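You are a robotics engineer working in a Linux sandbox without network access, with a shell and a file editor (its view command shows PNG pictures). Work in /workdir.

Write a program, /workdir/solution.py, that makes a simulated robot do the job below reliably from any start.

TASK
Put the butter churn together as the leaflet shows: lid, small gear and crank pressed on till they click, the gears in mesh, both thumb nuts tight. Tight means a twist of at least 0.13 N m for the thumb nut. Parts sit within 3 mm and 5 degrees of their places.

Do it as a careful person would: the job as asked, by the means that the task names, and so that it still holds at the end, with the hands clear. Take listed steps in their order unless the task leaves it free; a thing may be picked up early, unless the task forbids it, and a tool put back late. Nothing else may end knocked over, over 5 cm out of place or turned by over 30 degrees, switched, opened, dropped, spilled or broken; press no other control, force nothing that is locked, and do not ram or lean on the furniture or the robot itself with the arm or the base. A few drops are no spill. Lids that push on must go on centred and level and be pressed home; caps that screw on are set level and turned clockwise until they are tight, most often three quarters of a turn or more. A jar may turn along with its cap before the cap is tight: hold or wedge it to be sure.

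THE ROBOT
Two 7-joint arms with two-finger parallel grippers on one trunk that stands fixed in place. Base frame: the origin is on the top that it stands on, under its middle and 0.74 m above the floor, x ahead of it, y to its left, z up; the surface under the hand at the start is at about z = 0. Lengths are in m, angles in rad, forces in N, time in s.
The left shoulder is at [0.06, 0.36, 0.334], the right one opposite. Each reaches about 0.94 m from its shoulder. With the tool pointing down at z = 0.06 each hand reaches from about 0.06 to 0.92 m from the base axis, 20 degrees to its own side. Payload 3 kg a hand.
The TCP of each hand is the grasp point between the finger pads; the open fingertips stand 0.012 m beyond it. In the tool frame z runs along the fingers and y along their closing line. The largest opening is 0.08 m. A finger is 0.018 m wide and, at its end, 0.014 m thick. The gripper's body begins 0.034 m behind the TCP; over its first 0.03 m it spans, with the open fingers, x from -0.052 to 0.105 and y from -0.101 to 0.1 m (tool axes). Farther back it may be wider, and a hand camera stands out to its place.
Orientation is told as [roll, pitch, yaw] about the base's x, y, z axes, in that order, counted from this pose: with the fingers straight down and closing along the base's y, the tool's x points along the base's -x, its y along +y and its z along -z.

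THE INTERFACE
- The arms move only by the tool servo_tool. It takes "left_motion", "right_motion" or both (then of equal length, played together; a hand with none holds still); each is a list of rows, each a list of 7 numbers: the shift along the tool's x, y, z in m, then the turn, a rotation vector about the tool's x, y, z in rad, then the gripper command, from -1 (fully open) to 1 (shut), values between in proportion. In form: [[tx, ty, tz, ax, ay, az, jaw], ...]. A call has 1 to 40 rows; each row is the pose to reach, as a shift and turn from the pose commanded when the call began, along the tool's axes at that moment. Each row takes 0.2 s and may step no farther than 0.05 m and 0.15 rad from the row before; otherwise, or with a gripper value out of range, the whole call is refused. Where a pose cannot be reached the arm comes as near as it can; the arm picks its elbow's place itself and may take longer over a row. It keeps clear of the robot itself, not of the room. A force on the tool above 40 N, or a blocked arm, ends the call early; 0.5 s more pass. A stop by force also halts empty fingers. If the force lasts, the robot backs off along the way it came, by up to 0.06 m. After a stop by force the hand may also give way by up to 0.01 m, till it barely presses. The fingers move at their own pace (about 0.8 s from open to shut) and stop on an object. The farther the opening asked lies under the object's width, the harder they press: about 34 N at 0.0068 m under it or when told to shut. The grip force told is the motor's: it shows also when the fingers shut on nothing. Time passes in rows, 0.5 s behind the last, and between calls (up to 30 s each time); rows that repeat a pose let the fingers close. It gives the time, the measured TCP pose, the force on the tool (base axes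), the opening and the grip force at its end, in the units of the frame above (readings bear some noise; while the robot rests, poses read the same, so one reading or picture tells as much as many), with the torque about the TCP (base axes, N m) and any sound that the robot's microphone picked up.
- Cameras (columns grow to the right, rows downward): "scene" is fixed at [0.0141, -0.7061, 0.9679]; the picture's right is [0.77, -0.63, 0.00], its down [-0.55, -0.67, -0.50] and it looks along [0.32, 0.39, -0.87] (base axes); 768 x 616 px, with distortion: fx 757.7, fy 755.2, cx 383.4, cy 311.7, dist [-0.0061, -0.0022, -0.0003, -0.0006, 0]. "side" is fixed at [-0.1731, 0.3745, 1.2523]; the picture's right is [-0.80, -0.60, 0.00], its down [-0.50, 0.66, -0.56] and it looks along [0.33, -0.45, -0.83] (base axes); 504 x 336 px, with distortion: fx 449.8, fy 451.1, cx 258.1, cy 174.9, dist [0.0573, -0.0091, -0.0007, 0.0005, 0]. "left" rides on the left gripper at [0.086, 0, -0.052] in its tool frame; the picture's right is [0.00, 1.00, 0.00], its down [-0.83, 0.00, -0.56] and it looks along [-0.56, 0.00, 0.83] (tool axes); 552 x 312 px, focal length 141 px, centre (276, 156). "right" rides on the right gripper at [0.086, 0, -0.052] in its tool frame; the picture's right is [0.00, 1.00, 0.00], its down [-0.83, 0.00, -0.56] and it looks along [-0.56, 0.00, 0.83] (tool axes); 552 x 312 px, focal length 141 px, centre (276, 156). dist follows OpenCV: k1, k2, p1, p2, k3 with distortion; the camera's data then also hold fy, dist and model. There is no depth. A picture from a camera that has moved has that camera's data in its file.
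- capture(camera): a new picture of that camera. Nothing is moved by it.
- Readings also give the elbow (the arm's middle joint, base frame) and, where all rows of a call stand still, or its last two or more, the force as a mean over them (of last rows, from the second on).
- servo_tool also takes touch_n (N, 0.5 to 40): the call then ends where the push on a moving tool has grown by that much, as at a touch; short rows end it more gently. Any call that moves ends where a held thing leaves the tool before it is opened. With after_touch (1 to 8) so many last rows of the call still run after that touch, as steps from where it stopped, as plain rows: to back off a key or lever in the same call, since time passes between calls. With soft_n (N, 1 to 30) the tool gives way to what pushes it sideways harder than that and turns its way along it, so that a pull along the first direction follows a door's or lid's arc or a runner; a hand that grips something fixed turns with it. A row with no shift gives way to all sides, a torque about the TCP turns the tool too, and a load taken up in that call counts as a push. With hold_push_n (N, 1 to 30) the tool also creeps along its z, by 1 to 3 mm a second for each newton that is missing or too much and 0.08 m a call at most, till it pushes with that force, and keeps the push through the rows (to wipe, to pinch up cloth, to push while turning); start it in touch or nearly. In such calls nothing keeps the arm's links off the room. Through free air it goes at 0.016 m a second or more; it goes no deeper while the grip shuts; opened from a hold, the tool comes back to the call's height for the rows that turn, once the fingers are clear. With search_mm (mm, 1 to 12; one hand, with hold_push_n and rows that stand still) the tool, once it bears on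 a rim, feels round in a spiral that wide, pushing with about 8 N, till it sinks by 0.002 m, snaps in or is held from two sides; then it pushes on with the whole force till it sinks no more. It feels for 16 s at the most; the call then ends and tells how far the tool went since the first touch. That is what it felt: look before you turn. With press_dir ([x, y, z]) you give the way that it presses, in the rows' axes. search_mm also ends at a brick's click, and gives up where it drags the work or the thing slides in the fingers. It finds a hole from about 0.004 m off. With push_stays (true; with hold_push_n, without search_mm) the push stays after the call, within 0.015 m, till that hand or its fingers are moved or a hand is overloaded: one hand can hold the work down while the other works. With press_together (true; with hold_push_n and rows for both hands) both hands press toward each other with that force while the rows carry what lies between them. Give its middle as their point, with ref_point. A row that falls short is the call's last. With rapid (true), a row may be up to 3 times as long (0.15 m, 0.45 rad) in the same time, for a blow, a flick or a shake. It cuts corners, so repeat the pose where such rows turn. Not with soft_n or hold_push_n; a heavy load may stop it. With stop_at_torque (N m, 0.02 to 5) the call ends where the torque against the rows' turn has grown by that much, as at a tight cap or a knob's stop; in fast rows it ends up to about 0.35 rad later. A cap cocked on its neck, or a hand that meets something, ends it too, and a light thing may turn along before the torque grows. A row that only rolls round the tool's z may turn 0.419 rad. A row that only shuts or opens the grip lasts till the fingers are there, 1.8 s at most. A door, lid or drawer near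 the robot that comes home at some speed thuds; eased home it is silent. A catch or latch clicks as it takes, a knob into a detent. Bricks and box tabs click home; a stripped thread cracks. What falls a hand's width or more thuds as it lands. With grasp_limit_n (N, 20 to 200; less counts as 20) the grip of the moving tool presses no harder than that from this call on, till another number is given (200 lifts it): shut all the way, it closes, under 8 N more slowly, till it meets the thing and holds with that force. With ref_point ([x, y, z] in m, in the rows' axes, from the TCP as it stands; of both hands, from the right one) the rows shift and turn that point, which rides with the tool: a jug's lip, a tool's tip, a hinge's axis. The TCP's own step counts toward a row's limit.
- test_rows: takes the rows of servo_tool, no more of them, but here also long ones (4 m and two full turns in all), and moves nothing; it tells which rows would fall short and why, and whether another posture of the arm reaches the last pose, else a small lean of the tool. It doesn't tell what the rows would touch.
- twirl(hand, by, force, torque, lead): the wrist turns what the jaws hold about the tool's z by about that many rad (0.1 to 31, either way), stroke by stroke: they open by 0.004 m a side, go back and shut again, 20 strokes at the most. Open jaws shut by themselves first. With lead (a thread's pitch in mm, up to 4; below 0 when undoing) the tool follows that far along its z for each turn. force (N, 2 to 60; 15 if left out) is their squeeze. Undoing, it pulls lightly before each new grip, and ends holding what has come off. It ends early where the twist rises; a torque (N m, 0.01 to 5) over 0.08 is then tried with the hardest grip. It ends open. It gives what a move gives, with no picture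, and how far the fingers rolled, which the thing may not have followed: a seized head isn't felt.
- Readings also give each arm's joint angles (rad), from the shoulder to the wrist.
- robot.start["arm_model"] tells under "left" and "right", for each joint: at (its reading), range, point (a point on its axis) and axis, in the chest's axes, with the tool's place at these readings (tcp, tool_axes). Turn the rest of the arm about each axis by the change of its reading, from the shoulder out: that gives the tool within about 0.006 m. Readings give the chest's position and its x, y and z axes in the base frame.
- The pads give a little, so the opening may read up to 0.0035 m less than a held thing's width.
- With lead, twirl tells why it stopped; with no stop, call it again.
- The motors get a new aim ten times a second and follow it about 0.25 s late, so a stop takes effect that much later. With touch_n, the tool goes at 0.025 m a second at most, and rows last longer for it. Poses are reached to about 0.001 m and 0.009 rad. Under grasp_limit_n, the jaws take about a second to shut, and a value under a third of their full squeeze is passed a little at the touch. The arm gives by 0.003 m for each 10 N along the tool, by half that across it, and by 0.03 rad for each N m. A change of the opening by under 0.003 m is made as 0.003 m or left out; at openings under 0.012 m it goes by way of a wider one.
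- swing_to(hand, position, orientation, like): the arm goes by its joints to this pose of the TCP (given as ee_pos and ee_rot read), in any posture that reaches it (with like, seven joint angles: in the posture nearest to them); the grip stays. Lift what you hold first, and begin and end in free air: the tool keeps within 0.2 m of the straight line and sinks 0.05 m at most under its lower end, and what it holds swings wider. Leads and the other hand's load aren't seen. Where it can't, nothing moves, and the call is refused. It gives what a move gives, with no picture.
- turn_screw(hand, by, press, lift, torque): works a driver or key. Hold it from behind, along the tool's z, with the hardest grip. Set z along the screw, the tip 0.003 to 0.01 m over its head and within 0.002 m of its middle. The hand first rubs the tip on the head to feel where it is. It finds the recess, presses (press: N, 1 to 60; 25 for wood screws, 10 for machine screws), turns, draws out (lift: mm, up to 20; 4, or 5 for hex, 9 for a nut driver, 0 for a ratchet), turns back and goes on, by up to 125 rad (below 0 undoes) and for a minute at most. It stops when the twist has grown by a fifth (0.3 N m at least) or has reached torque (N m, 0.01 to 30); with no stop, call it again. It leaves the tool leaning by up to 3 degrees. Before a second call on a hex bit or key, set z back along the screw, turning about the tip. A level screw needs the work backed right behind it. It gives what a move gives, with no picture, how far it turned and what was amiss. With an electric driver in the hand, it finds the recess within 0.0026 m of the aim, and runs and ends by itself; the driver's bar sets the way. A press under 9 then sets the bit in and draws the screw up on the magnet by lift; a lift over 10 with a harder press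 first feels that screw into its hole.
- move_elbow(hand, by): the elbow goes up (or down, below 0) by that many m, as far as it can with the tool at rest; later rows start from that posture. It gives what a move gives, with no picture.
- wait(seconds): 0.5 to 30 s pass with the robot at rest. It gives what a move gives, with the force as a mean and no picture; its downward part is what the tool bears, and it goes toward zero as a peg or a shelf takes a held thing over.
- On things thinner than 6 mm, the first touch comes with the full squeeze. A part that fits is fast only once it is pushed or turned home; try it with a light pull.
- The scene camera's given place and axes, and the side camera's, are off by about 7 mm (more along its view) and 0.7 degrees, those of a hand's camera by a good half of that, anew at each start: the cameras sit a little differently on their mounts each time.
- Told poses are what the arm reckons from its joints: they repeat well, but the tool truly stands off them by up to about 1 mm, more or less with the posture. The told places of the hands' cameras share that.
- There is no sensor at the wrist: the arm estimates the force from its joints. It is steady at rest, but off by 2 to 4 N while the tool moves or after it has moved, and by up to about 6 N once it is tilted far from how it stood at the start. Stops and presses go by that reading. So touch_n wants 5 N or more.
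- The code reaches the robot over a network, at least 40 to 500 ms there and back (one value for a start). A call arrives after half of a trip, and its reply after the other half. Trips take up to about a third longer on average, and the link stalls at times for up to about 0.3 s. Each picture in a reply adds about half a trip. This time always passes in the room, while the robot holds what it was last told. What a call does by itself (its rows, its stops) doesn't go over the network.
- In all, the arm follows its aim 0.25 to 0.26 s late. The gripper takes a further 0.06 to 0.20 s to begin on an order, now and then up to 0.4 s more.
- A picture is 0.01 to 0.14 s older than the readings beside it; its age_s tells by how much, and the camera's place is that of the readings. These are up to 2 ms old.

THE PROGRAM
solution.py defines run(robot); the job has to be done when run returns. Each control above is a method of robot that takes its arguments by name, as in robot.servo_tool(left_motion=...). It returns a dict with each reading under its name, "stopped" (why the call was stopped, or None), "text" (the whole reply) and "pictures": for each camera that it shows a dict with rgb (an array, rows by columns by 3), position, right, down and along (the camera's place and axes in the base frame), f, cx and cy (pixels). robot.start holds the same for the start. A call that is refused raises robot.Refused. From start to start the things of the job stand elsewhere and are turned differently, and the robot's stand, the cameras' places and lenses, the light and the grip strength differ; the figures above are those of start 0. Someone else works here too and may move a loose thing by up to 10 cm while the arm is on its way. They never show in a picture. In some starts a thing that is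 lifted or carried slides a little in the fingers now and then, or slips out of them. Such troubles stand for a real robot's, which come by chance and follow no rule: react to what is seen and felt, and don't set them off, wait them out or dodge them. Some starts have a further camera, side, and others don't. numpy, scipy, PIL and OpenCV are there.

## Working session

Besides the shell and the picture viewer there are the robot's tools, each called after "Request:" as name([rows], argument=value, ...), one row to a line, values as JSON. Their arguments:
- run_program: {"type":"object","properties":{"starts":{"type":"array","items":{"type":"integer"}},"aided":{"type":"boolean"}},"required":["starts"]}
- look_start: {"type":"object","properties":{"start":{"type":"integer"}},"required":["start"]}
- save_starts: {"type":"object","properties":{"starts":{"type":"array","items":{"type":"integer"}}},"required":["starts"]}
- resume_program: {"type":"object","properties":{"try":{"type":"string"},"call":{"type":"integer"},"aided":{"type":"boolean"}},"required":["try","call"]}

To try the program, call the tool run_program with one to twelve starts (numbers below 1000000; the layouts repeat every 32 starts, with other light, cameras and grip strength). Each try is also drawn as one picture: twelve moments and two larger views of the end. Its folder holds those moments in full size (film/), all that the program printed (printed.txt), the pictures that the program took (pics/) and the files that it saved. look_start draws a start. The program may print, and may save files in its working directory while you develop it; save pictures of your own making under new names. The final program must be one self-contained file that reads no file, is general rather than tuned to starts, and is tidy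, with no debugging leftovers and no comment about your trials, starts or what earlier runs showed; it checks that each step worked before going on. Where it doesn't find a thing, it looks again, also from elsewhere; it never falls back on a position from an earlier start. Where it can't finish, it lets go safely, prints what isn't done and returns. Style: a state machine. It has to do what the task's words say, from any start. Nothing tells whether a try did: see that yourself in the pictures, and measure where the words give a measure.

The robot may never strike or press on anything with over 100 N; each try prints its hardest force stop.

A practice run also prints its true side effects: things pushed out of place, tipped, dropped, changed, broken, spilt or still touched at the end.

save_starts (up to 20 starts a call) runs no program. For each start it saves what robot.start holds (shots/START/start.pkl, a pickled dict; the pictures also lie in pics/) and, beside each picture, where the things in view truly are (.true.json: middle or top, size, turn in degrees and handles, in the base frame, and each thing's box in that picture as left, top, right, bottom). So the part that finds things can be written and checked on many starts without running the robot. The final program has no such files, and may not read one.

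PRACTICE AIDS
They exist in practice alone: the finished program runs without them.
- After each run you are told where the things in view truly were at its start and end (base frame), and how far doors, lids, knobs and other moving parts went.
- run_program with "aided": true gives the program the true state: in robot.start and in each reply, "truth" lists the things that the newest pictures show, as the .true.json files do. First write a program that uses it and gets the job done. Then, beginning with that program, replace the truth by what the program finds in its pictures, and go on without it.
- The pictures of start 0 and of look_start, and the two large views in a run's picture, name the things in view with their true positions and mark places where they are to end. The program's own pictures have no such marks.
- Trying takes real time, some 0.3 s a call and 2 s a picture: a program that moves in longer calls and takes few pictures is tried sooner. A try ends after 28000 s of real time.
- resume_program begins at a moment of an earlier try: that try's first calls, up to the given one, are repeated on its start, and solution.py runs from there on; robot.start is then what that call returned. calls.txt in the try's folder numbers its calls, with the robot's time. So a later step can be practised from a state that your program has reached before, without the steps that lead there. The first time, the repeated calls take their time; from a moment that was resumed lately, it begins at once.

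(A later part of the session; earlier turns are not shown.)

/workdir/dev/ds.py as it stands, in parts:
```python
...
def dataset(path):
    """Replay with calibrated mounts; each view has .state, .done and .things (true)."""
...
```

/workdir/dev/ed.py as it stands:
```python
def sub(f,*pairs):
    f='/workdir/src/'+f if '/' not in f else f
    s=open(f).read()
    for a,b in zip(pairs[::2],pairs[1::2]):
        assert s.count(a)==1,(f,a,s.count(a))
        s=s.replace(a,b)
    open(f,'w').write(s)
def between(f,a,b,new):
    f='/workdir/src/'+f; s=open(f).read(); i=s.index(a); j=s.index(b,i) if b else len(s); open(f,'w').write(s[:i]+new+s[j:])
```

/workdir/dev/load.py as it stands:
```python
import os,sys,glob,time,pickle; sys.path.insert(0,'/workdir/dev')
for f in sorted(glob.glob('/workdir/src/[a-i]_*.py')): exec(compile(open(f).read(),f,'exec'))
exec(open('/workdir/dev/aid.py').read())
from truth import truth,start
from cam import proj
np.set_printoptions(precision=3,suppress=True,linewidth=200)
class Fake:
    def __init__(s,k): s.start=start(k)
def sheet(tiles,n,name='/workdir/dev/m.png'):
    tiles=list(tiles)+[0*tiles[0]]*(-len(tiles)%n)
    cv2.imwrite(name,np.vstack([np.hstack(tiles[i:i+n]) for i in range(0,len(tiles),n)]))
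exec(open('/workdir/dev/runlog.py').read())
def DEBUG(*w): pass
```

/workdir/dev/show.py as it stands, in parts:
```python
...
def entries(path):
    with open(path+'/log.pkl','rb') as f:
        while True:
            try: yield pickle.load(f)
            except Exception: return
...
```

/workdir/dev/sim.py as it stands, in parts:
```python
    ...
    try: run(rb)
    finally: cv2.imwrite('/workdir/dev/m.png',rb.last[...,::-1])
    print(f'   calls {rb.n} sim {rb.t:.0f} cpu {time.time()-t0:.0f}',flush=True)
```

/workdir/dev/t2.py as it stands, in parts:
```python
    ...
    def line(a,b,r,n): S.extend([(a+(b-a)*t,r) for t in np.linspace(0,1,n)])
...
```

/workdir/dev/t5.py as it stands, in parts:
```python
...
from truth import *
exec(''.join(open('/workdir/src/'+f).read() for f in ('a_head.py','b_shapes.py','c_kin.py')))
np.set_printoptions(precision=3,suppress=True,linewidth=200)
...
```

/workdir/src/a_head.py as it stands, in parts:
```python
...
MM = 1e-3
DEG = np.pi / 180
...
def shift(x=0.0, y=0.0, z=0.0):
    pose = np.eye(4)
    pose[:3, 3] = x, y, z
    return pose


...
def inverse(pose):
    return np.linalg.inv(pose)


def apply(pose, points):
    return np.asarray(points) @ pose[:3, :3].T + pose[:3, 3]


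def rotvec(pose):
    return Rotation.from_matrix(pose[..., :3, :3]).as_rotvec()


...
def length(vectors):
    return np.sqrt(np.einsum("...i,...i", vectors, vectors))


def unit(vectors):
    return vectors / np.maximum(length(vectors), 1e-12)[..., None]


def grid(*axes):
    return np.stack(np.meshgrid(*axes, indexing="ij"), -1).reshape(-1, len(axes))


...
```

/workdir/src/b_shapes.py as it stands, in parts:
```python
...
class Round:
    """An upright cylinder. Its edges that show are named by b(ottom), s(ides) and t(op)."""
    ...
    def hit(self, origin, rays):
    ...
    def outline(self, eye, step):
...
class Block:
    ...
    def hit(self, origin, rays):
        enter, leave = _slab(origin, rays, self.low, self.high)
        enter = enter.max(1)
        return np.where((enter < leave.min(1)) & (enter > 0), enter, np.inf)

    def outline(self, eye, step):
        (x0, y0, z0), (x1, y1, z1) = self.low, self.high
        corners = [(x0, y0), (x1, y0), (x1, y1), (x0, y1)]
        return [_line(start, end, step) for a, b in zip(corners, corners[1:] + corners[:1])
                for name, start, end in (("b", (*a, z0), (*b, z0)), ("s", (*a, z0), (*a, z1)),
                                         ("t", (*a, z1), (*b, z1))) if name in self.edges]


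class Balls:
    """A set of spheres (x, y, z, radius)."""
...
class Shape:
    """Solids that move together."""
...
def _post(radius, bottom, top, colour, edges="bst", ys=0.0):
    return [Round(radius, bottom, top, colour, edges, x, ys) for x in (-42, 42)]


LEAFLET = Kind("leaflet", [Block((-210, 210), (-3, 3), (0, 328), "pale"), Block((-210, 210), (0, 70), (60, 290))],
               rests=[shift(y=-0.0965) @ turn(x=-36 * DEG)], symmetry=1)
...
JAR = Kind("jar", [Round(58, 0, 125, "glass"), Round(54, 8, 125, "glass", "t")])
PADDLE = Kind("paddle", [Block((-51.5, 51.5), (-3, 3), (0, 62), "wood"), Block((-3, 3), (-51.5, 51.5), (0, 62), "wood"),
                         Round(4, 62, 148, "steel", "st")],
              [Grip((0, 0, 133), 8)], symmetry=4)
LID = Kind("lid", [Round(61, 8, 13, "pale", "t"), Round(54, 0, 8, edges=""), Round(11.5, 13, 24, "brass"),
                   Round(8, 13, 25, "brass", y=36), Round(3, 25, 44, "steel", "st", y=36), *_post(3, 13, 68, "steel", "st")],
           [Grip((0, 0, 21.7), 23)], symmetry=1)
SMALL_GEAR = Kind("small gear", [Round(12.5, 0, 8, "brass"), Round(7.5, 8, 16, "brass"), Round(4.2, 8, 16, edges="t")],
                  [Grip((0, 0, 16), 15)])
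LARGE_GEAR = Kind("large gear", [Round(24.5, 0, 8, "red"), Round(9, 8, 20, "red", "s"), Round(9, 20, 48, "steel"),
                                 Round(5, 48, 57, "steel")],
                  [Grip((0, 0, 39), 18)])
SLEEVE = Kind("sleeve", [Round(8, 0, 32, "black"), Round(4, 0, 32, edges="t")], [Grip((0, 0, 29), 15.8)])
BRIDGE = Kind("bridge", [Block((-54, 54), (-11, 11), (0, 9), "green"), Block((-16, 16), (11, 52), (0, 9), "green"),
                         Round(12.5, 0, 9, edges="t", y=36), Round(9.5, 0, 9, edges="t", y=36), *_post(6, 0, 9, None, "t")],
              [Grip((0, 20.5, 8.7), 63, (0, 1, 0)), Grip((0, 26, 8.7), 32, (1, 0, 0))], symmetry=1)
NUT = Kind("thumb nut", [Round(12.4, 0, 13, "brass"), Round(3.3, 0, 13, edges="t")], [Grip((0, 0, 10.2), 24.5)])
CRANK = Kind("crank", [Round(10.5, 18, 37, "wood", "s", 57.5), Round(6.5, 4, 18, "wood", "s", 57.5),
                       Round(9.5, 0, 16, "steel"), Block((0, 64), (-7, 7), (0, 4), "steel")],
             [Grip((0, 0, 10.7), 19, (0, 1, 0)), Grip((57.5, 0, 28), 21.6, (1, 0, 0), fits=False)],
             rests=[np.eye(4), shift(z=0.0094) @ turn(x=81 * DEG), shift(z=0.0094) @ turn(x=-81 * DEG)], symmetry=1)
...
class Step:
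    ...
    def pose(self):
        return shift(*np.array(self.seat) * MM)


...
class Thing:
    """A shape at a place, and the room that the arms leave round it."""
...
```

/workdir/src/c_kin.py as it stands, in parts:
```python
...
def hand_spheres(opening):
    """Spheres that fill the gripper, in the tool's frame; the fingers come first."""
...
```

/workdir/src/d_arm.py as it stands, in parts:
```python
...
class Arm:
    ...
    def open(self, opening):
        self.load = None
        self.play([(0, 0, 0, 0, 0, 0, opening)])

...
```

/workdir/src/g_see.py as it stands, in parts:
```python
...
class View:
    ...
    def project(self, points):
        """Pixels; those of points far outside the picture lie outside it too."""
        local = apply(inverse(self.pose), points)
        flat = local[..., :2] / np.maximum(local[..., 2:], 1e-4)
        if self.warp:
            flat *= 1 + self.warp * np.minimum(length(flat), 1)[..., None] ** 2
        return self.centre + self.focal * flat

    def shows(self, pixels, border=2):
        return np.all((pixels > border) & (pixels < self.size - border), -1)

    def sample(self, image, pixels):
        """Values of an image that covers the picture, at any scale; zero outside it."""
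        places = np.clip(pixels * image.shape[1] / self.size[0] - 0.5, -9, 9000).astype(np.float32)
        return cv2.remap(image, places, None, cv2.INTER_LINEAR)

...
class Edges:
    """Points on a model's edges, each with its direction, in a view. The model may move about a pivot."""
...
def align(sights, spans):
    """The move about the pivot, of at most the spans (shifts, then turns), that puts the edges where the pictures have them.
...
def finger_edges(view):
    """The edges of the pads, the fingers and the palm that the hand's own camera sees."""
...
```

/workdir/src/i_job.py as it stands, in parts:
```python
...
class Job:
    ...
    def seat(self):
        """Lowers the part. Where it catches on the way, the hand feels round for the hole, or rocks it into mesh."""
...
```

```bash
cd /workdir && python dev/show.py runs/022_start51 "calls,stroke,firm,hold,aim,take,seat,height,locate" 262 312 | cut -c1-250; python - <<'E'
import sys; sys.path.insert(0,'/workdir/dev')
from show import *
for n,name,kw,r in entries('/workdir/runs/022_start51'):
    if name=='capture' and 255<n<335: print(n,[(t['name'][-6:],t['centre'],t['yaw'],t['tilt']) for t in r['truth'] if t['centre'][2]>0.1 and t['name'][-3:] in('nut','lid','dge')])
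E
```

```text
  262 swing l 0 {} p=[ 331.9 -376.5  254.3] r=[  0.2   0.1 -90.2] F=[0.6 0.8 0.2] Mz=0.10 g=36.3 
  263 servo l 1 {} p=[ 332.  -376.4  255.4] r=[  0.1   0.  -90.1] F=[0.1 1.  0.1] Mz=0.04 g=36.3  locate thumb nut [(1.84)] [ 331.9 -372.7    0. ];
  265 servo l 5 {} p=[ 331.5 -373.6   71.4] r=[ -0.4   0.1 -89.5] F=[-0.3  1.9  1.6] Mz=0.12 g=36.3  locate thumb nut [(1.68), (1.52)] [ 331.1 -371.7    0. ];
  267 servo l 3 {} p=[ 330.6 -371.8   38.8] r=[  0.1  -0.1 -90.1] F=[ 0.1 -0.4  1.2] Mz=0.18 g=36.3 
  268 servo l 2 {} p=[ 331.9 -371.7   40.4] r=[  0.1  -0.1 -90. ] F=[-0.5 -0.2  0.5] Mz=0.00 g=36.3 
  269 servo l 2 {} p=[ 330.5 -371.6   39.8] r=[  0.1  -0.1 -90.1] F=[-1.6  0.1  0.1] Mz=0.00 g=36.3 
  270 servo l 7 {'touch_n': 9} p=[ 331.3 -372.1   14.9] r=[ -0.4   0.  -90.1] F=[-0.4  0.1  2.2] Mz=0.20 g=36.3 
  271 servo l 1 {} p=[ 331.3 -372.    14.8] r=[ -0.4   0.  -90.1] F=[-0.5  0.3  2.2] Mz=0.19 g=24.2  take 24.2 [ 0.3  0.1 14.8];
  272 servo l 6 {} p=[ 330.5 -370.8  255.6] r=[ -0.4   0.1 -90.1] F=[ 0.2 -0.4  0.3] Mz=0.02 g=24.2  <AIM c272 t432>
  273 swing l 0 {} p=[ 421.2 -222.8  278. ] r=[  0.1  -0.1 -25.3] F=[-1.2  0.2 -0.5] Mz=-0.03 g=24.2 
  274 swing l 0 {} p=[426.  -22.6 260.5] r=[-0.4  0.1 40.2] F=[-0.2 -0.6  0.5] Mz=0.08 g=24.2 
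  275 servo l 1 {} p=[426.  -23.8 260. ] r=[-0.4  0.2 40.1] F=[-0.1  0.5  1. ] Mz=0.02 g=24.2  hold 1.18 1.31 [1.  0.7 0. ] [-0.8  0.7  1.3] [0. 2. 0.]; locate churn [(1.07)] [410.9  14.4   0. ];
  277 servo l 3 {} p=[426.  -24.6 215.9] r=[-0.6 -0.2 40.1] F=[-1.   0.1  0.6] Mz=0.02 g=24.2  hold 1.1 1.21 [0.4 0.1 0. ] [-1.4  0.1  1.2] [0. 2. 0.]; locate churn [(1.04)] [411.4  14.6   0. ]; aim [ 0.7 -0.1 -0.1];
  279 servo l 2 {} p=[426.6 -24.6 205.3] r=[-0.4 -0.2 40.1] F=[-0.6  0.2  1.9] Mz=0.10 g=24.2  <SEAT c279 t440>
  280 servo l 10 {'touch_n': 10} p=[427.2 -25.1 199.9] r=[-0.5 -0.2 40.1] F=[-1.   0.5  1.4] Mz=0.03 g=24.2 stopped in row 6 (left hand): the force on the too seat thumb nut True 14.1 1;
  281 servo l 3 {'hold_push_n': 6, 'search_mm': 4} p=[425.  -25.7 191.5] r=[-0.2 -0.2 40.1] F=[-0.4 -0.7  1.9] Mz=0.16 g=23.9 stopped in row 3 (left hand): it sank and bears ag
  282 servo l 5 {'touch_n': 10} p=[425.1 -25.7 191.5] r=[-0.2 -0.2 40.1] F=[-0.6  1.1  0.8] Mz=0.11 g=23.9 stopped in row 4 (left hand): the force on the too seat thumb nut True 5.7 1; <TIGHTEN c282 t447>
  283 servo l 1 {} p=[425.1 -25.7 191.4] r=[-0.2 -0.2 40.1] F=[-0.2  0.7  0.1] Mz=0.12 g=36.1 
  284 servo l 2 {} p=[423.2 -25.8 191.7] r=[ 0.2  0.1 40.1] F=[-0.8  0.8  0.8] Mz=0.03 g=36.1 
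  285 servo l 19 {'stop_at_torque': 0.16} p=[423.6 -29.8 191.5] r=[  0.3   0.5 119.5] F=[ 0.2 -8.2 10.2] Mz=0.01 g=23.9  stroke 4.8 False 0.01 10 23.9;
  286 servo l 1 {} p=[423.2 -28.7 192. ] r=[  0.3   0.5 119.4] F=[ 0.3 -5.9  4. ] Mz=0.10 g=23.9 
  287 servo l 1 {} p=[423.8 -28.7 191.7] r=[  0.2   0.4 119.4] F=[-0.9  0.9  0.4] Mz=0.15 g=36.8 
  288 servo l 12 {} p=[423.3 -26.6 189.6] r=[ 0.1 -0.1 36.1] F=[-0.6  0.3  0.4] Mz=-0.10 g=36.8 
  289 servo l 2 {} p=[423.6 -26.2 190.4] r=[ 0.1 -0.1 39.3] F=[-0.8  0.3  0.2] Mz=-0.05 g=36.8 
  290 servo l 2 {} p=[423.2 -25.9 191.2] r=[-0.2  0.3 40.3] F=[-0.7  0.6  0.2] Mz=-0.05 g=36.8 
  291 servo l 2 {} p=[423.3 -26.1 190.2] r=[ 0.1 -0.1 40.3] F=[-1.5 -0.9  0.4] Mz=-0.03 g=36.8 
  292 servo l 19 {'stop_at_torque': 0.16} p=[423.6 -27.4 190.2] r=[ 0.  -0.1 39.5] F=[-0.5  1.   1.1] Mz=0.13 g=23.9 stopped in row 3 (left hand): the torque grew by t stroke 4.8 True 0.13 1 23.9;
  293 servo l 1 {} p=[423.6 -27.4 190.1] r=[ 0.  -0.1 39.5] F=[-0.3  0.9  0.6] Mz=0.11 g=37.0 
  294 servo l 2 {} p=[423.8 -26.2 190. ] r=[ 0.  -0.1 40. ] F=[0.3 0.4 0.6] Mz=0.12 g=37.0 
  295 servo l 2 {} p=[422.7 -26.2 191.1] r=[ 0.  -0.1 40. ] F=[-0.5  0.7  0.8] Mz=0.13 g=37.0 
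  296 servo l 2 {} p=[423.6 -25.5 191.1] r=[ 0.2  0.1 40.3] F=[-1.   1.   0.3] Mz=0.03 g=37.0 
  297 servo l 2 {} p=[423.9 -26.7 190.7] r=[-0.1  0.1 40.3] F=[-2.7  2.2 14.7] Mz=0.04 g=23.9 
  298 servo l 1 {} p=[424.1 -26.9 190.6] r=[-0.4  0.1 36.4] F=[-2.6  1.4 14.7] Mz=0.03 g=23.9 
  299 servo l 1 {} p=[424.2 -27.2 190.6] r=[-0.3  0.2 32.4] F=[-0.7  2.7 15.1] Mz=0.14 g=23.9 
  300 servo l 1 {} p=[424.5 -27.6 190.6] r=[-0.2  0.2 28.5] F=[-1.5  2.2 14.7] Mz=0.07 g=23.9 
  301 servo l 1 {} p=[424.6 -27.8 190.5] r=[-0.5  0.  24.2] F=[-1.9 -0.5 14. ] Mz=0.17 g=23.9 
  302 servo l 1 {} p=[424.7 -27.9 190.4] r=[-0.6  0.  20.3] F=[-0.4 -1.9 14.2] Mz=0.15 g=23.9 
  303 servo l 1 {} p=[424.6 -28.2 190.2] r=[-0.6  0.  16.4] F=[-0.7 -1.7 14.7] Mz=0.20 g=23.9 
  304 servo l 1 {} p=[424.6 -28.4 190.1] r=[-0.5  0.  12.4] F=[-0.7 -1.7 14.3] Mz=0.10 g=23.9 
  305 servo l 1 {} p=[424.7 -28.7 190. ] r=[-0.5  0.1  8.4] F=[-0.8 -3.2 13.8] Mz=0.19 g=23.9  firm 0.04 [0.03 0.14 0.07 0.17 0.15 0.2  0.1  0.19] 14; stroke 5.4 False 0.19 14 23.9;
  306 servo l 1 {} p=[424.5 -28.3 190.2] r=[-0.5  0.   8.4] F=[ 1.  -4.5  5.4] Mz=0.16 g=23.9 
  307 servo l 1 {} p=[424.4 -28.7 190. ] r=[-0.4  0.   8.4] F=[-0.6  1.2  0.7] Mz=0.15 g=36.8  <CHECK c307 t481>
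  308 servo l 1 {} p=[423.5 -25.8 228.1] r=[-0.4  0.   8.4] F=[-0.8  0.  -0.9] Mz=0.04 g=36.8  height 1.44 [ 0.9 -0.8  0.8];
  310 servo l 1 {} p=[423.7 -25.5 259.9] r=[-0.4  0.   8.4] F=[-0.2 -0.2  1.6] Mz=0.02 g=36.8 
 <PLAN8 c310 t483> <PICK c310 t483>
  311 servo l 1 {} p=[423.6 -25.5 259.5] r=[-0.4  0.   8.4] F=[-0.3 -0.2  1.6] Mz=0.00 g=36.8 
  312 swing l 0 {} p=[ 118.5 -217.7  111.7] r=[  0.  -15.1 -90.2] F=[0.4 0.6 0.4] Mz=0.17 g=36.8 
258 [('bridge', [0.432, 0.023, 0.165], -71.0, 7), ('rn lid', [0.413, 0.016, 0.151], -71.0, 0)]
264 [('bridge', [0.432, 0.023, 0.165], -71.0, 7), ('rn lid', [0.413, 0.016, 0.151], -71.0, 0)]
266 [('bridge', [0.432, 0.023, 0.165], -71.0, 7), ('rn lid', [0.413, 0.016, 0.151], -71.0, 0)]
276 [('bridge', [0.432, 0.023, 0.165], -71.0, 7), ('rn lid', [0.413, 0.016, 0.151], -71.0, 0), ('mb nut', [0.428, -0.022, 0.252], 163.0, 1)]
278 [('bridge', [0.432, 0.023, 0.165], -71.0, 7), ('rn lid', [0.413, 0.016, 0.151], -71.0, 0), ('mb nut', [0.428, -0.023, 0.208], 163.0, 1)]
309 [('bridge', [0.435, 0.016, 0.166], -82.0, 1), ('rn lid', [0.415, 0.012, 0.151], -82.0, 0), ('mb nut', [0.421, -0.029, 0.183], -148.0, 0)]
314 [('bridge', [0.435, 0.016, 0.166], -82.0, 1), ('rn lid', [0.415, 0.012, 0.151], -82.0, 0), ('mb nut', [0.421, -0.029, 0.183], -148.0, 0)]
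316 [('bridge', [0.435, 0.016, 0.166], -82.0, 1), ('rn lid', [0.415, 0.012, 0.151], -82.0, 0), ('mb nut', [0.421, -0.029, 0.183], -148.0, 0)]
321 [('bridge', [0.435, 0.016, 0.166], -82.0, 1), ('rn lid', [0.415, 0.012, 0.151], -82.0, 0), ('mb nut', [0.421, -0.029, 0.183], -148.0, 0), ('mb nut', [0.116, -0.216, 0.101], 53.0, 1)]
325 [('bridge', [0.435, 0.016, 0.166], -82.0, 1), ('rn lid', [0.415, 0.012, 0.151], -82.0, 0), ('mb nut', [0.421, -0.029, 0.183], -148.0, 0), ('mb nut', [0.161, -0.185, 0.239], 53.0, 1)]
330 [('bridge', [0.435, 0.016, 0.166], -82.0, 1), ('rn lid', [0.415, 0.012, 0.151], -82.0, 0), ('mb nut', [0.421, -0.029, 0.183], -148.0, 0)]
```

```bash
cd /workdir && python - <<'E'
import sys; sys.path.insert(0,'/workdir/dev')
from show import *
seen={}
for n,name,kw,r in entries('/workdir/runs/022_start35'):
    if name!='note':
        for t in r.get('truth') or []:
            if t['name'] not in seen: seen[t['name']]=1; print(t)
E
cat > dev/cal.py <<'E'
exec(open('/workdir/dev/ds.py').read())
def held(v,t): return length(apply(inverse(v.tool),t.pose[:3,3])[:2])<0.07 and abs(apply(inverse(v.tool),t.pose[:3,3])[2])<0.15 and v.state in('AIM','STAGE') and t.pose[2,3]>0.17
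def true_mount(R,arm,rounds=2):
    views=[v for v in R.views if v.arm is arm]
    for _ in range(rounds):
        S=[]
        for v in views:
            for t in v.things:
                d=length(t.pose[:3,3]-v.pose[:3,3])
                if t.kind in(LEAFLET,JAR) or d>0.4 or not t.upright: continue
                L=outline(v,t,[o for o in v.things if o is not t and length(o.pose[:3,3]-t.pose[:3,3])<0.2])
                if len(L): S.append(Edges(v,L[::len(L)//30+1],v.tool,1))
        if not S: return None,0
        # merge
        m,s=align(S,[0.003]*3+[0.008]*3); arm.mount=inverse(m)@arm.mount
    return s,len(views)
def six(m,seat):
    c=apply(m,seat[:3,3])-seat[:3,3]
    return np.r_[c/MM,rotvec(m)/DEG].round(2)
if __name__=='__main__':
    out={}
    for path in sys.argv[1:]:
        R=dataset(path)
        for arm in R.arms:
            on=arm.mount.copy(); s,n=true_mount(R,arm); seat=[v.seat for v in R.eyes.first if v.arm is arm][0]
            d=inverse(arm.mount)@on
            print(path[-11:],arm.name,n,round(s or 0,2),'true',six(arm.mount,seat),'online-true',six(on,seat)-six(arm.mount,seat),'at tcp',(d[:3,3]/MM).round(1),flush=True)
        pickle.dump([a.mount for a in R.arms],open(path+'/mounts.pkl','wb'))
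E
export OMP_NUM_THREADS=1; time python dev/cal.py runs/022_start51 runs/022_start35
```

```text
{'name': 'butter churn jar', 'centre': [0.31, -0.129, 0.063], 'size': [0.116, 0.116, 0.125], 'yaw': 37.0, 'tilt': 0, 'foot_top_z': [0.0, 0.125]}
{'name': 'maple paddle', 'centre': [0.193, 0.04, 0.074], 'size': [0.103, 0.103, 0.148], 'yaw': -18.0, 'tilt': 0, 'foot_top_z': [0.0, 0.148]}
{'name': 'large gear', 'centre': [0.192, -0.26, 0.029], 'size': [0.051, 0.051, 0.057], 'yaw': 54.0, 'tilt': 0, 'foot_top_z': [0.0, 0.057]}
{'name': 'gear bridge', 'centre': [0.315, -0.297, 0.005], 'size': [0.108, 0.063, 0.009], 'yaw': -45.0, 'tilt': 0, 'foot_top_z': [0.0, 0.009]}
{'name': 'black sleeve', 'centre': [0.077, 0.179, 0.016], 'size': [0.016, 0.015, 0.032], 'yaw': -10.0, 'tilt': 0, 'foot_top_z': [0.0, 0.032]}
{'name': 'butter churn lid', 'centre': [0.527, -0.234, 0.034], 'size': [0.122, 0.122, 0.068], 'yaw': -151.0, 'tilt': 0, 'foot_top_z': [0.0, 0.068]}
{'name': 'small gear', 'centre': [0.119, 0.144, 0.008], 'size': [0.027, 0.027, 0.016], 'yaw': -46.0, 'tilt': 0, 'foot_top_z': [0.0, 0.016]}
{'name': 'thumb nut', 'centre': [0.322, -0.414, 0.007], 'size': [0.025, 0.025, 0.013], 'yaw': -167.0, 'tilt': 0, 'foot_top_z': [0.0, 0.013]}
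{'name': 'butter churn crank', 'centre': [0.553, -0.414, 0.012], 'size': [0.078, 0.022, 0.039], 'yaw': -82.0, 'tilt': 81, 'foot_top_z': [-0.004, 0.028]}
{'name': 'butter churn leaflet', 'centre': [0.506, 0.12, 0.133], 'size': [0.42, 0.193, 0.265], 'yaw': -44.0, 'tilt': 0, 'foot_top_z': [0.0, 0.265]}
022_start51 left 39 1.1 true [-6.  -0.3  4.5 -0.2 -0.3 -0.1] online-true [ 0.3  0.   2.6 -0.1  0.1  0. ] at tcp [0.4 0.1 2.7]
022_start51 right 48 1.32 true [-3.2 -2.6  6.1 -0.3 -0.3 -0.2] online-true [1.8 1.  1.6 0.2 0.1 0.1] at tcp [1.9 0.8 1.8]
022_start35 left 50 1.1 true [ 2.7  0.6 -1.2  0.4  0.1  0.1] online-true [ 0.3  0.1  2.1 -0.  -0.1 -0.1] at tcp [0.3 0.3 2. ]
022_start35 right 32 1.2 true [ 1.2 -1.3 -1.2  0.2  0.1 -0. ] online-true [ 1.   0.1  3.  -0.1 -0.2  0. ] at tcp [0.8 0.1 2.7]
real	0m24.755s
user	0m23.208s
sys	0m1.573s
```

```bash
cd /workdir && export OMP_NUM_THREADS=1; (python dev/cal.py runs/022_start60 runs/022_start40 runs/021_start60 > /tmp/a.txt &  python dev/cal.py runs/022_start32 runs/022_start37 runs/021_start37 runs/021_start51 > /tmp/b.txt; wait); cat /tmp/a.txt /tmp/b.txt
```

```text
022_start60 left 76 1.15 true [-3.   2.7  2.1 -0.2  0.4 -0.3] online-true [-0.1 -0.2  1.9 -0.  -0.1 -0.1] at tcp [-0.2 -0.   1.8]
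022_start60 right 57 1.12 true [  5.5   2.  -10.5   0.2   0.    0.3] online-true [ 1.1 -0.3  3.2 -0.  -0.2 -0.2] at tcp [0.9 0.  2.9]
022_start40 left 28 1.15 true [-8.1 -1.3  4.5  0.2 -0.  -0.2] online-true [ 0.4  0.   2.6 -0.   0.   0. ] at tcp [ 0.4 -0.   2.6]
022_start40 right 47 1.16 true [-3.   1.9  3.   0.4 -0.1  0.3] online-true [ 0.9 -0.3  2.8 -0.1  0.  -0.2] at tcp [0.9 0.2 2.8]
022_start32 left 37 1.21 true [-6.6  1.   1.5  0.1  0.1 -0.1] online-true [ 0.4 -1.1  2.5 -0.1 -0.  -0.1] at tcp [ 0.4 -0.8  2.5]
022_start32 right 31 1.2 true [-2.2 -3.4  0.8 -0.  -0.4 -0.3] online-true [ 1.2  0.   1.2 -0.   0.1  0.3] at tcp [ 1.3 -0.4  1.3]
022_start37 left 50 1.1 true [-2.2 -1.9  4.8 -0.1  0.1 -0.2] online-true [ 1.   0.5  2.8  0.2 -0.   0.1] at tcp [1.  0.2 2.7]
022_start37 right 30 1.18 true [ 3.2 -1.8  1.1  0.1  0.   0.1] online-true [ 1.1  0.6  3.  -0.1 -0.1  0. ] at tcp [1.  0.6 2.8]Traceback (most recent call last):
  File "/workdir/dev/cal.py", line 23, in <module>
    R=dataset(path)
  File "<string>", line 8, in dataset
  File "/workdir/src/i_job.py", line 129, in survey
    missing = self.eyes.survey([LEAFLET] + sorted(wanted + [churn], key=order.index))
  File "/workdir/src/h_find.py", line 202, in survey
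    self.tour(arm, enough)
    ~~~~~~~~~^^^^^^^^^^^^^
  File "/workdir/src/h_find.py", line 132, in tour
    self.views.append(self.look(arm))
                      ~~~~~~~~~^^^^^
  File "/workdir/src/h_find.py", line 106, in look
    return View(self.robot.capture(camera=arm.name)["pictures"][arm.name], self.room, arm)
                ~~~~~~~~~~~~~~~~~~^^^^^^^^^^^^^^^^^
  File "<string>", line 33, in call
End
Traceback (most recent call last):
  File "/workdir/dev/cal.py", line 23, in <module>
    R=dataset(path)
  File "<string>", line 8, in dataset
  File "/workdir/src/i_job.py", line 129, in survey
    missing = self.eyes.survey([LEAFLET] + sorted(wanted + [churn], key=order.index))
  File "/workdir/src/h_find.py", line 202, in survey
    self.tour(arm, enough)
    ~~~~~~~~~^^^^^^^^^^^^^
  File "/workdir/src/h_find.py", line 132, in tour
    self.views.append(self.look(arm))
                      ~~~~~~~~~^^^^^
  File "/workdir/src/h_find.py", line 106, in look
    return View(self.robot.capture(camera=arm.name)["pictures"][arm.name], self.room, arm)
                ~~~~~~~~~~~~~~~~~~^^^^^^^^^^^^^^^^^
  File "<string>", line 33, in call
End
```

```bash
cd /workdir && cat > dev/prof.py <<'E'
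exec(open('/workdir/dev/cal.py').read().split("if __name__")[0])
def load(path):
    R=dataset(path)
    for a,m in zip(R.arms,pickle.load(open(path+'/mounts.pkl','rb'))): a.mount=m
    return R
def refit(v,t,others,r=1.2*MM):
    L=outline(v,t,others)
    if len(L)<20: return 0
    pv=shift(*t.pose[:3,3]); m,s=align([Edges(v,L,pv)],[r,r,0,0,0,1.0*DEG*bool(t.kind.symmetry)]); t.pose=pv@m@inverse(pv)@t.pose; return s
AXES={'nut':(NUT,0,0,16,16),'small':(SMALL_GEAR,0,0,16,19),'large':(LARGE_GEAR,0,0,28,60),'sleeve':(SLEEVE,0,0,11,35),'lid0':(LID,0,0,16,28),'pin':(LID,0,36,11,47),'post':(LID,42,0,8,71),'rim':(LID,0,0,64,16),'hub':(CRANK,0,0,13,20),'knob':(CRANK,57.5,0,14,42),'jar':(JAR,0,0,62,128),'shaft':(PADDLE,0,0,10,151),'ring':(BRIDGE,0,36,16,16),'hole':(BRIDGE,42,0,10,14)}
def ranges(key):
    k,x,y,R,Z=AXES[key]; r0=48 if key in('rim','jar') else 0; z0={'jar':112,'shaft':132,'post':52}.get(key,-3)
    return np.arange(r0,R,.25),np.arange(z0,Z,.25)
if __name__=='__main__':
  for path in sys.argv[1:]:
    R=load(path); acc={}
    for v in R.views:
        for t in v.things:
            d=length(t.pose[:3,3]+(0,0,t.kind.bounds.high[2])-v.pose[:3,3])
            if d>0.24 or t.kind is LEAFLET or not t.upright or (t.pose[2,3]>0.002 and t.kind in(SLEEVE,SMALL_GEAR) and not held(v,t)): continue
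            others=[o for o in v.things if o is not t and length(o.pose[:3,3]-t.pose[:3,3])<0.2]
            if not v.shows(v.project(t.pose[:3,3]),10) or refit(v,t,others)<0.5: continue
            hand=Thing(Shape(Balls(hand_spheres(v.gap))),v.tool); eye=v.pose[:3,3]
            for key,(k,x,y,_,_) in AXES.items():
                if k is not t.kind: continue
                rs,zs=ranges(key); P=t.pose@shift(x*MM,y*MM); e=apply(inverse(P),eye); a0=np.arctan2(e[1],e[0])
                G=grid(zs,rs)*MM
                for j,angs in enumerate((np.arange(-75,76,15),np.arange(105,256,15),(-90,90))):
                    for a in a0+np.array(angs)*DEG:
                        c,s=np.cos(a),np.sin(a); pts=apply(P,np.c_[G[:,1]*c,G[:,1]*s,G[:,0]]); dr=P[:3,:3]@((-s,c,0) if j<2 else (0,0,1))
                        mid=pts[len(pts)//2+len(rs)//2]; ray=unit(mid-eye)[None]
                        if min(o.kind.hit(o.pose,eye,ray,True)[0] for o in others+[hand])<length(mid-eye)-0.004: continue
                        px=v.project(pts); n=unit(v.project(pts+MM*dr)-px)[:,::-1]*(1,-1)
                        xx,xy,yy=v.sample(v.slopes,px.reshape(len(zs),len(rs),2)).reshape(-1,3).T
                        ac=np.maximum(xx*n[:,0]**2+2*xy*n[:,0]*n[:,1]+yy*n[:,1]**2,0)
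                        sh=np.log1p(np.sqrt(ac)/5)-0.6*np.log1p(np.sqrt(np.maximum(xx+yy-ac,0))/5); w=(0.1/d)**2
                        A=acc.setdefault((key,j),[0,0]); A[0]=A[0]+w*sh.reshape(len(zs),-1); A[1]+=w
        v.__dict__.pop('slopes',None)
    pickle.dump(acc,open(path+'/prof.pkl','wb'))
E
export OMP_NUM_THREADS=1; time (python dev/prof.py runs/022_start{60,40,32} & python dev/prof.py runs/022_start{35,37,51}; wait)
cat > dev/prof2.py <<'E'
exec(open('/workdir/dev/prof.py').read().split("if __name__=='__main__':\n  for")[0])
import matplotlib; matplotlib.use('Agg'); import matplotlib.pyplot as plt
acc={}
for f in glob.glob('runs/022*/prof.pkl'):
    for k,(a,w) in pickle.load(open(f,'rb')).items(): A=acc.setdefault(k,[0,0]); A[0]=A[0]+a; A[1]+=w
keys=sys.argv[1].split(','); fig,ax=plt.subplots(len(keys),3,figsize=(13,4.3*len(keys)),squeeze=False)
for i,key in enumerate(keys):
    rs,zs=ranges(key)
    for j in range(3):
        a,w=acc[key,j]; ax[i,j].imshow(a/w,origin='lower',extent=(rs[0]-.125,rs[-1]+.125,zs[0]-.125,zs[-1]+.125),cmap='magma',aspect='auto'); ax[i,j].set_title(f'{key} {"front back side".split()[j]} {w:.0f}')
plt.tight_layout(); plt.savefig('dev/m.png',dpi=75)
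E
python dev/prof2.py nut,small,large
```

```text
real	0m41.065s
user	1m15.357s
sys	0m3.228s
Traceback (most recent call last):
  File "/workdir/dev/prof2.py", line 2, in <module>
    import matplotlib; matplotlib.use('Agg'); import matplotlib.pyplot as plt
    ^^^^^^^^^^^^^^^^^
ModuleNotFoundError: No module named 'matplotlib'
```

```bash
cd /workdir && cat > dev/prof2.py <<'E'
exec(open('/workdir/dev/prof.py').read().split("if __name__=='__main__':\n  for")[0])
acc={}
for f in glob.glob('runs/022*/prof.pkl'):
    for k,(a,w) in pickle.load(open(f,'rb')).items(): A=acc.setdefault(k,[0,0]); A[0]=A[0]+a; A[1]+=w
from scipy.ndimage import maximum_filter
tiles=[]
for key in sys.argv[1].split(','):
    rs,zs=ranges(key); H=int(sys.argv[2]); W=400
    for j in range(3):
        if (key,j) not in acc: tiles.append(np.zeros((H,W,3),np.uint8)); continue
        a,w=acc[key,j]; a=a/w
        im=cv2.applyColorMap(np.uint8(np.clip(cv2.resize(a[::-1],(W,H),interpolation=cv2.INTER_CUBIC)/2.2,0,1)*255),cv2.COLORMAP_MAGMA)
        X=lambda r:int((r-rs[0]+.125)/(len(rs)*.25)*W); Y=lambda z:int(H-(z-zs[0]+.125)/(len(zs)*.25)*H)
        for r in np.arange(np.ceil(rs[0]/2)*2,rs[-1],2): cv2.line(im,(X(r),H-6),(X(r),H),(255,255,255)); cv2.putText(im,str(int(r)),(X(r)-6,H-8),0,0.35,(255,255,255))
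        st=2 if len(zs)<130 else 4
        for z in np.arange(np.ceil(zs[0]/st)*st,zs[-1],st): cv2.line(im,(0,Y(z)),(6,Y(z)),(255,255,255)); cv2.putText(im,str(int(z)),(8,Y(z)+4),0,0.35,(255,255,255))
        cv2.putText(im,f'{key} {"front back side".split()[j]} {w:.0f}',(200,14),0,0.5,(255,255,255)); tiles.append(im)
        pk=np.argwhere((maximum_filter(a,7)==a)&(a>0.8)); pk=sorted(pk,key=lambda p:-a[tuple(p)])[:7]
        print(key,'fbs'[j],' '.join(f'({rs[q]:g},{zs[p]:g}):{a[p,q]:.1f}' for p,q in pk))
sheet(tiles,3)
E
python dev/prof2.py nut,small,large 400
```

```text
nut f (12.25,13):1.7 (3.25,13):1.7 (11.75,3.5):1.3 (0,14.5):0.9
nut b (11.75,13.25):1.7 (2.5,13.25):1.6 (0,11):0.9
nut s (12.25,12.25):1.6 (3.25,13):1.5 (11.75,15.75):1.2 (12.25,4.75):1.0 (12.75,-0.75):1.0 (11.5,-0.5):0.9
small f (4,16.25):1.9 (7.75,16):1.5 (0,18.5):1.1 (13.75,4.25):0.9
small b (4,16):1.9 (7.5,16.5):1.6 (0,13.25):1.1
small s (4,16):1.6 (13.75,0.75):1.6 (7.75,15.25):1.4 (13,-2.25):1.3 (7.25,18.75):1.0 (7.75,6.75):1.0 (4.5,4.25):0.9
large f (8.75,45.75):1.4 (9,47.75):1.4 (7,47.5):1.4 (4.75,56):1.2 (3.25,57.25):1.0 (8.25,19.75):1.0 (4.5,47):0.8
large b (5,56.75):1.1 (9.5,45.25):0.8
large s (9,42.25):1.4 (9,43.25):1.4 (7.25,46.25):1.3 (9,37.75):1.3 (9.25,27.5):1.2 (9,33):1.2 (5,54.75):1.2
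```

View /workdir/dev/m.png

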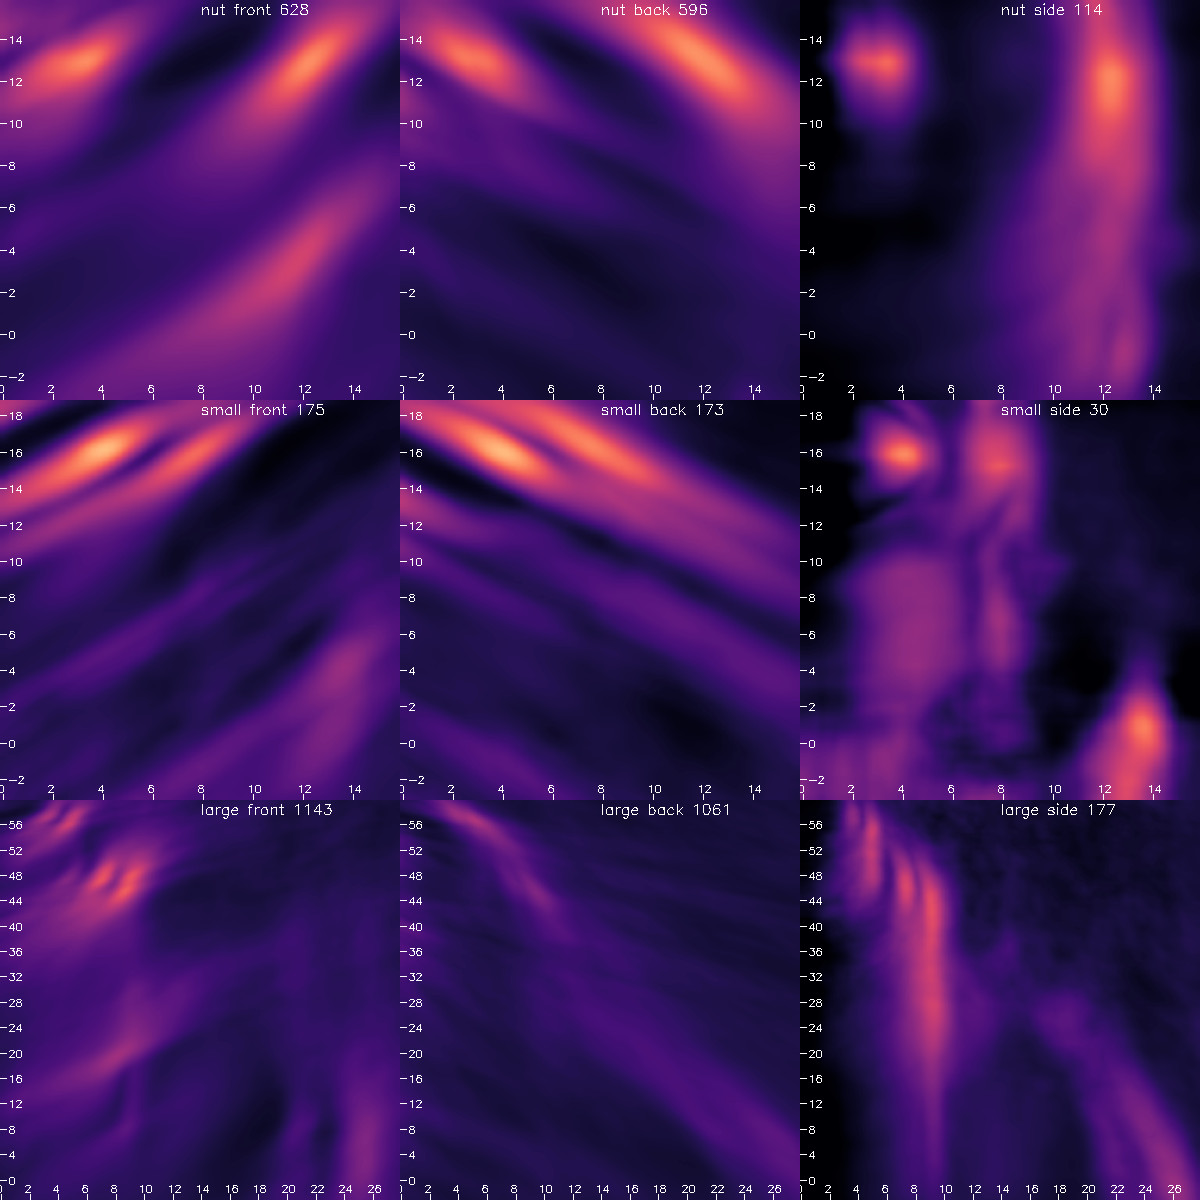

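```bash
cd /workdir && python dev/prof2.py sleeve,lid0,pin,post,rim,hub,knob,jar,shaft,ring,hole 250 && python dev/prof2.py lid0,pin,rim,hub,knob,ring 230 >/dev/null
```

```text
sleeve f (7.75,0):1.9 (3.5,31.5):1.1 (7.75,31.75):1.0
sleeve b (7.25,32.25):1.6 (4,32.25):1.0
sleeve s (7.75,11.25):2.0 (7.5,7.5):2.0 (7.75,9.25):2.0 (7.75,13):2.0 (7.5,4.75):2.0 (7.5,0.75):2.0 (7.5,2.75):2.0
lid0 f (4.5,25.25):1.2 (11.75,24.75):1.2 (11.25,12.25):1.1
lid0 b (12,25):1.6 (4.25,25):1.6 (0,22.5):0.9
lid0 s (12,23.75):1.6 (4.5,25):1.5 (11.5,27.75):1.2 (10.75,11.25):1.2
pin f (7.75,13):1.3 (8,24.5):1.1 (3,25.25):0.9
pin b (8,24.5):1.1 (3,42.5):1.0
pin s (7.75,24.25):1.3 (8,18.75):1.3 (8,13.5):1.2 (8,12.25):1.2 (7.75,16):1.2 (3,38):1.1 (3,27.75):1.1
post f 
post b (2,68.25):1.1
post s (2.75,56.75):1.3 (3,53.5):1.3 (3,63):1.3 (2.75,59.75):1.3 (2.75,60.75):1.3 (3,62):1.3 (0,58.5):1.1
rim f (60.75,12):1.6
rim b (60.75,12.75):1.4
rim s 
hub f (9.75,15.75):1.6
hub b (10,15.5):1.3
hub s (9.75,15.25):1.8 (10.75,11.5):1.2
knob f (5.5,5.25):1.1 (10.75,22.75):1.0 (10,17):0.9 (7,9.5):0.9 (8,11.75):0.8 (7.25,0.75):0.8
knob b (6.75,39):1.0 (8.25,37.75):1.0 (10,35.5):0.9
knob s (11.25,26.25):1.5 (11.5,23.75):1.5 (11.25,22.25):1.5 (11.25,29.25):1.4 (6.75,3.75):1.0 (6.75,-0.75):1.0 (7,1):1.0
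jar f 
jar b 
jar s 
shaft f (4,147):1.1 (1.75,148.25):0.9
shaft b (3.25,148):1.1
shaft s (4,140):1.2 (4,134.75):1.2 (4,146.5):1.0 (2.5,134.25):1.0 (2.25,138.25):0.9
ring f (12.25,8.75):1.7 (9.5,9):1.6
ring b (12.25,9.25):1.8 (9.25,9.25):1.7 (9,2.5):1.0
ring s (12.5,8.25):1.8 (9.5,8.5):1.6 (15.25,10):0.8 (15.75,8.5):0.8 (14.5,13.25):0.8
hole f (6.25,9):1.6 (3,9):1.6 (0,11):0.9 (0,13.5):0.8
hole b (6,9.5):1.8 (3,9.25):1.6 (9.75,10.5):0.9 (0,6.75):0.9 (0,4):0.8
hole s (6.25,9):1.7 (3.25,9):1.5
```

View /workdir/dev/m.png

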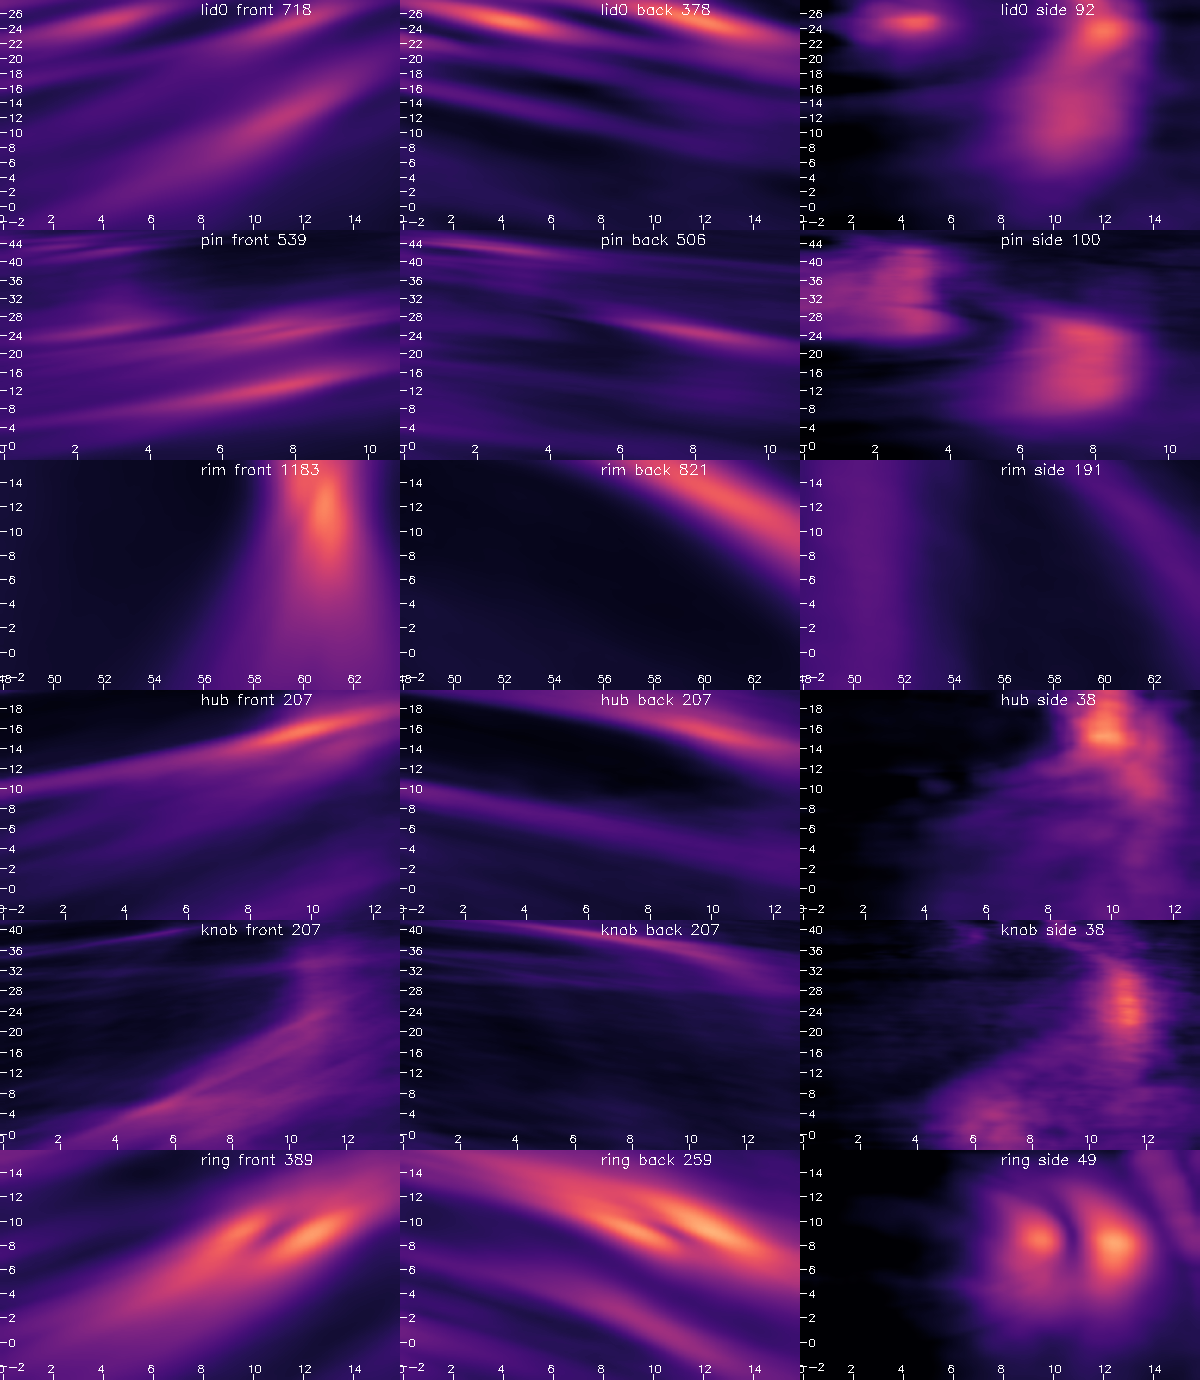

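```bash
cd /workdir && cat > /tmp/e.py <<'E'
exec(open('/workdir/dev/ed.py').read())
sub('b_shapes.py',
'''Round(4, 62, 148, "steel", "st")''','''Round(4, 62, 147.5, "steel", "st")''',
'''[Round(61, 8, 13, "pale", "t"), Round(54, 0, 8, edges=""), Round(11.5, 13, 24, "brass"),
                   Round(8, 13, 25, "brass", y=36), Round(3, 25, 44, "steel", "st", y=36), *_post(3, 13, 68, "steel", "st")]''',
'''[Round(60.8, 8, 12.5, "pale", "t"), Round(54, 0, 8, edges=""), Round(11.2, 12.5, 20, "brass", "b"),
                   Round(11.9, 20, 24.9, "brass", "st"), Round(4.4, 20, 25, edges="t"), Round(7.9, 13, 24.6, "brass", y=36),
                   Round(3, 25, 43, "steel", "st", y=36), *_post(2.9, 13, 67.5, "steel", "st")]''',
'''[Round(12.5, 0, 8, "brass"), Round(7.5, 8, 16, "brass"), Round(4.2, 8, 16, edges="t")]''',
'''[Round(13, 0, 8, "brass", "b"), Round(7.7, 8, 16.2, "brass", "st"), Round(4, 8, 16.1, edges="t")]''',
'''Round(9, 20, 48, "steel"),
                                 Round(5, 48, 57, "steel")]''','''Round(9, 20, 45.6, "steel"),
                                 Round(7.1, 45.6, 47.4, edges="t"), Round(4.9, 47.4, 56.3, "steel", "st")]''',
'''[Round(8, 0, 32, "black"), Round(4, 0, 32, edges="t")]''','''[Round(7.7, 0, 31.9, "black"), Round(3.7, 0, 31.9, edges="t")]''',
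'''Round(12.5, 0, 9, edges="t", y=36), Round(9.5, 0, 9, edges="t", y=36), *_post(6, 0, 9, None, "t")]''',
'''Round(12.3, 0, 9, edges="t", y=36), Round(9.4, 0, 9, edges="t", y=36), *_post(6.1, 0, 9.1, None, "t"),
                         *_post(3.1, 0, 9.1, None, "t")]''',
'''[Round(12.4, 0, 13, "brass"), Round(3.3, 0, 13, edges="t")]''','''[Round(12.1, 3.7, 13, "brass"), Round(3, 0, 13, edges="t")]''',
'''[Round(10.5, 18, 37, "wood", "s", 57.5), Round(6.5, 4, 18, "wood", "s", 57.5),
                       Round(9.5, 0, 16, "steel"),''','''[Round(11.2, 20, 34, "wood", "s", 57.5), Round(6.5, 4, 39, "wood", "", 57.5),
                       Round(9.9, 0, 15.7, "steel"),''')
E
python /tmp/e.py; export OMP_NUM_THREADS=1; (python dev/cal.py runs/022_start{60,40,32} > /tmp/a.txt &  python dev/cal.py runs/022_start{35,37,51} > /tmp/b.txt; wait); cat /tmp/a.txt /tmp/b.txt
cat > dev/fing3.py <<'E'
exec(open('/workdir/dev/prof.py').read().split("if __name__=='__main__':\n  for")[0])
# mean rectified picture of the fingers, seen from a nominal camera, on the plane x=9.6
tiles=[]
for path in sys.argv[1:]:
    R=load(path)
    for arm in R.arms:
        vs=[v for v in R.views+R.eyes.first if v.arm is arm and not getattr(v,'state','')in('AIM','STAGE')]
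        v=sorted(vs,key=lambda v:abs(v.gap-0.036))[0]; z=8; c=(v.project(apply(v.tool,(0,0,-0.008)))-(40,25)).astype(int)
        im=cv2.resize(v.rgb[c[1]:c[1]+60,c[0]:c[0]+80,::-1],None,fx=z,fy=z,interpolation=cv2.INTER_CUBIC)
        for p in (v.project(finger_edges(v)[:,:3])-c)*z: cv2.circle(im,(int(p[0]),int(p[1])),1,(255,0,255),-1)
        tiles.append(im)
sheet(tiles,2)
E
python dev/fing3.py runs/022_start{35,60}
```

```text
Shell command timed out.
Tool interaction exceeded 880.0 seconds.
```

```bash

```

```text
(no output)
```

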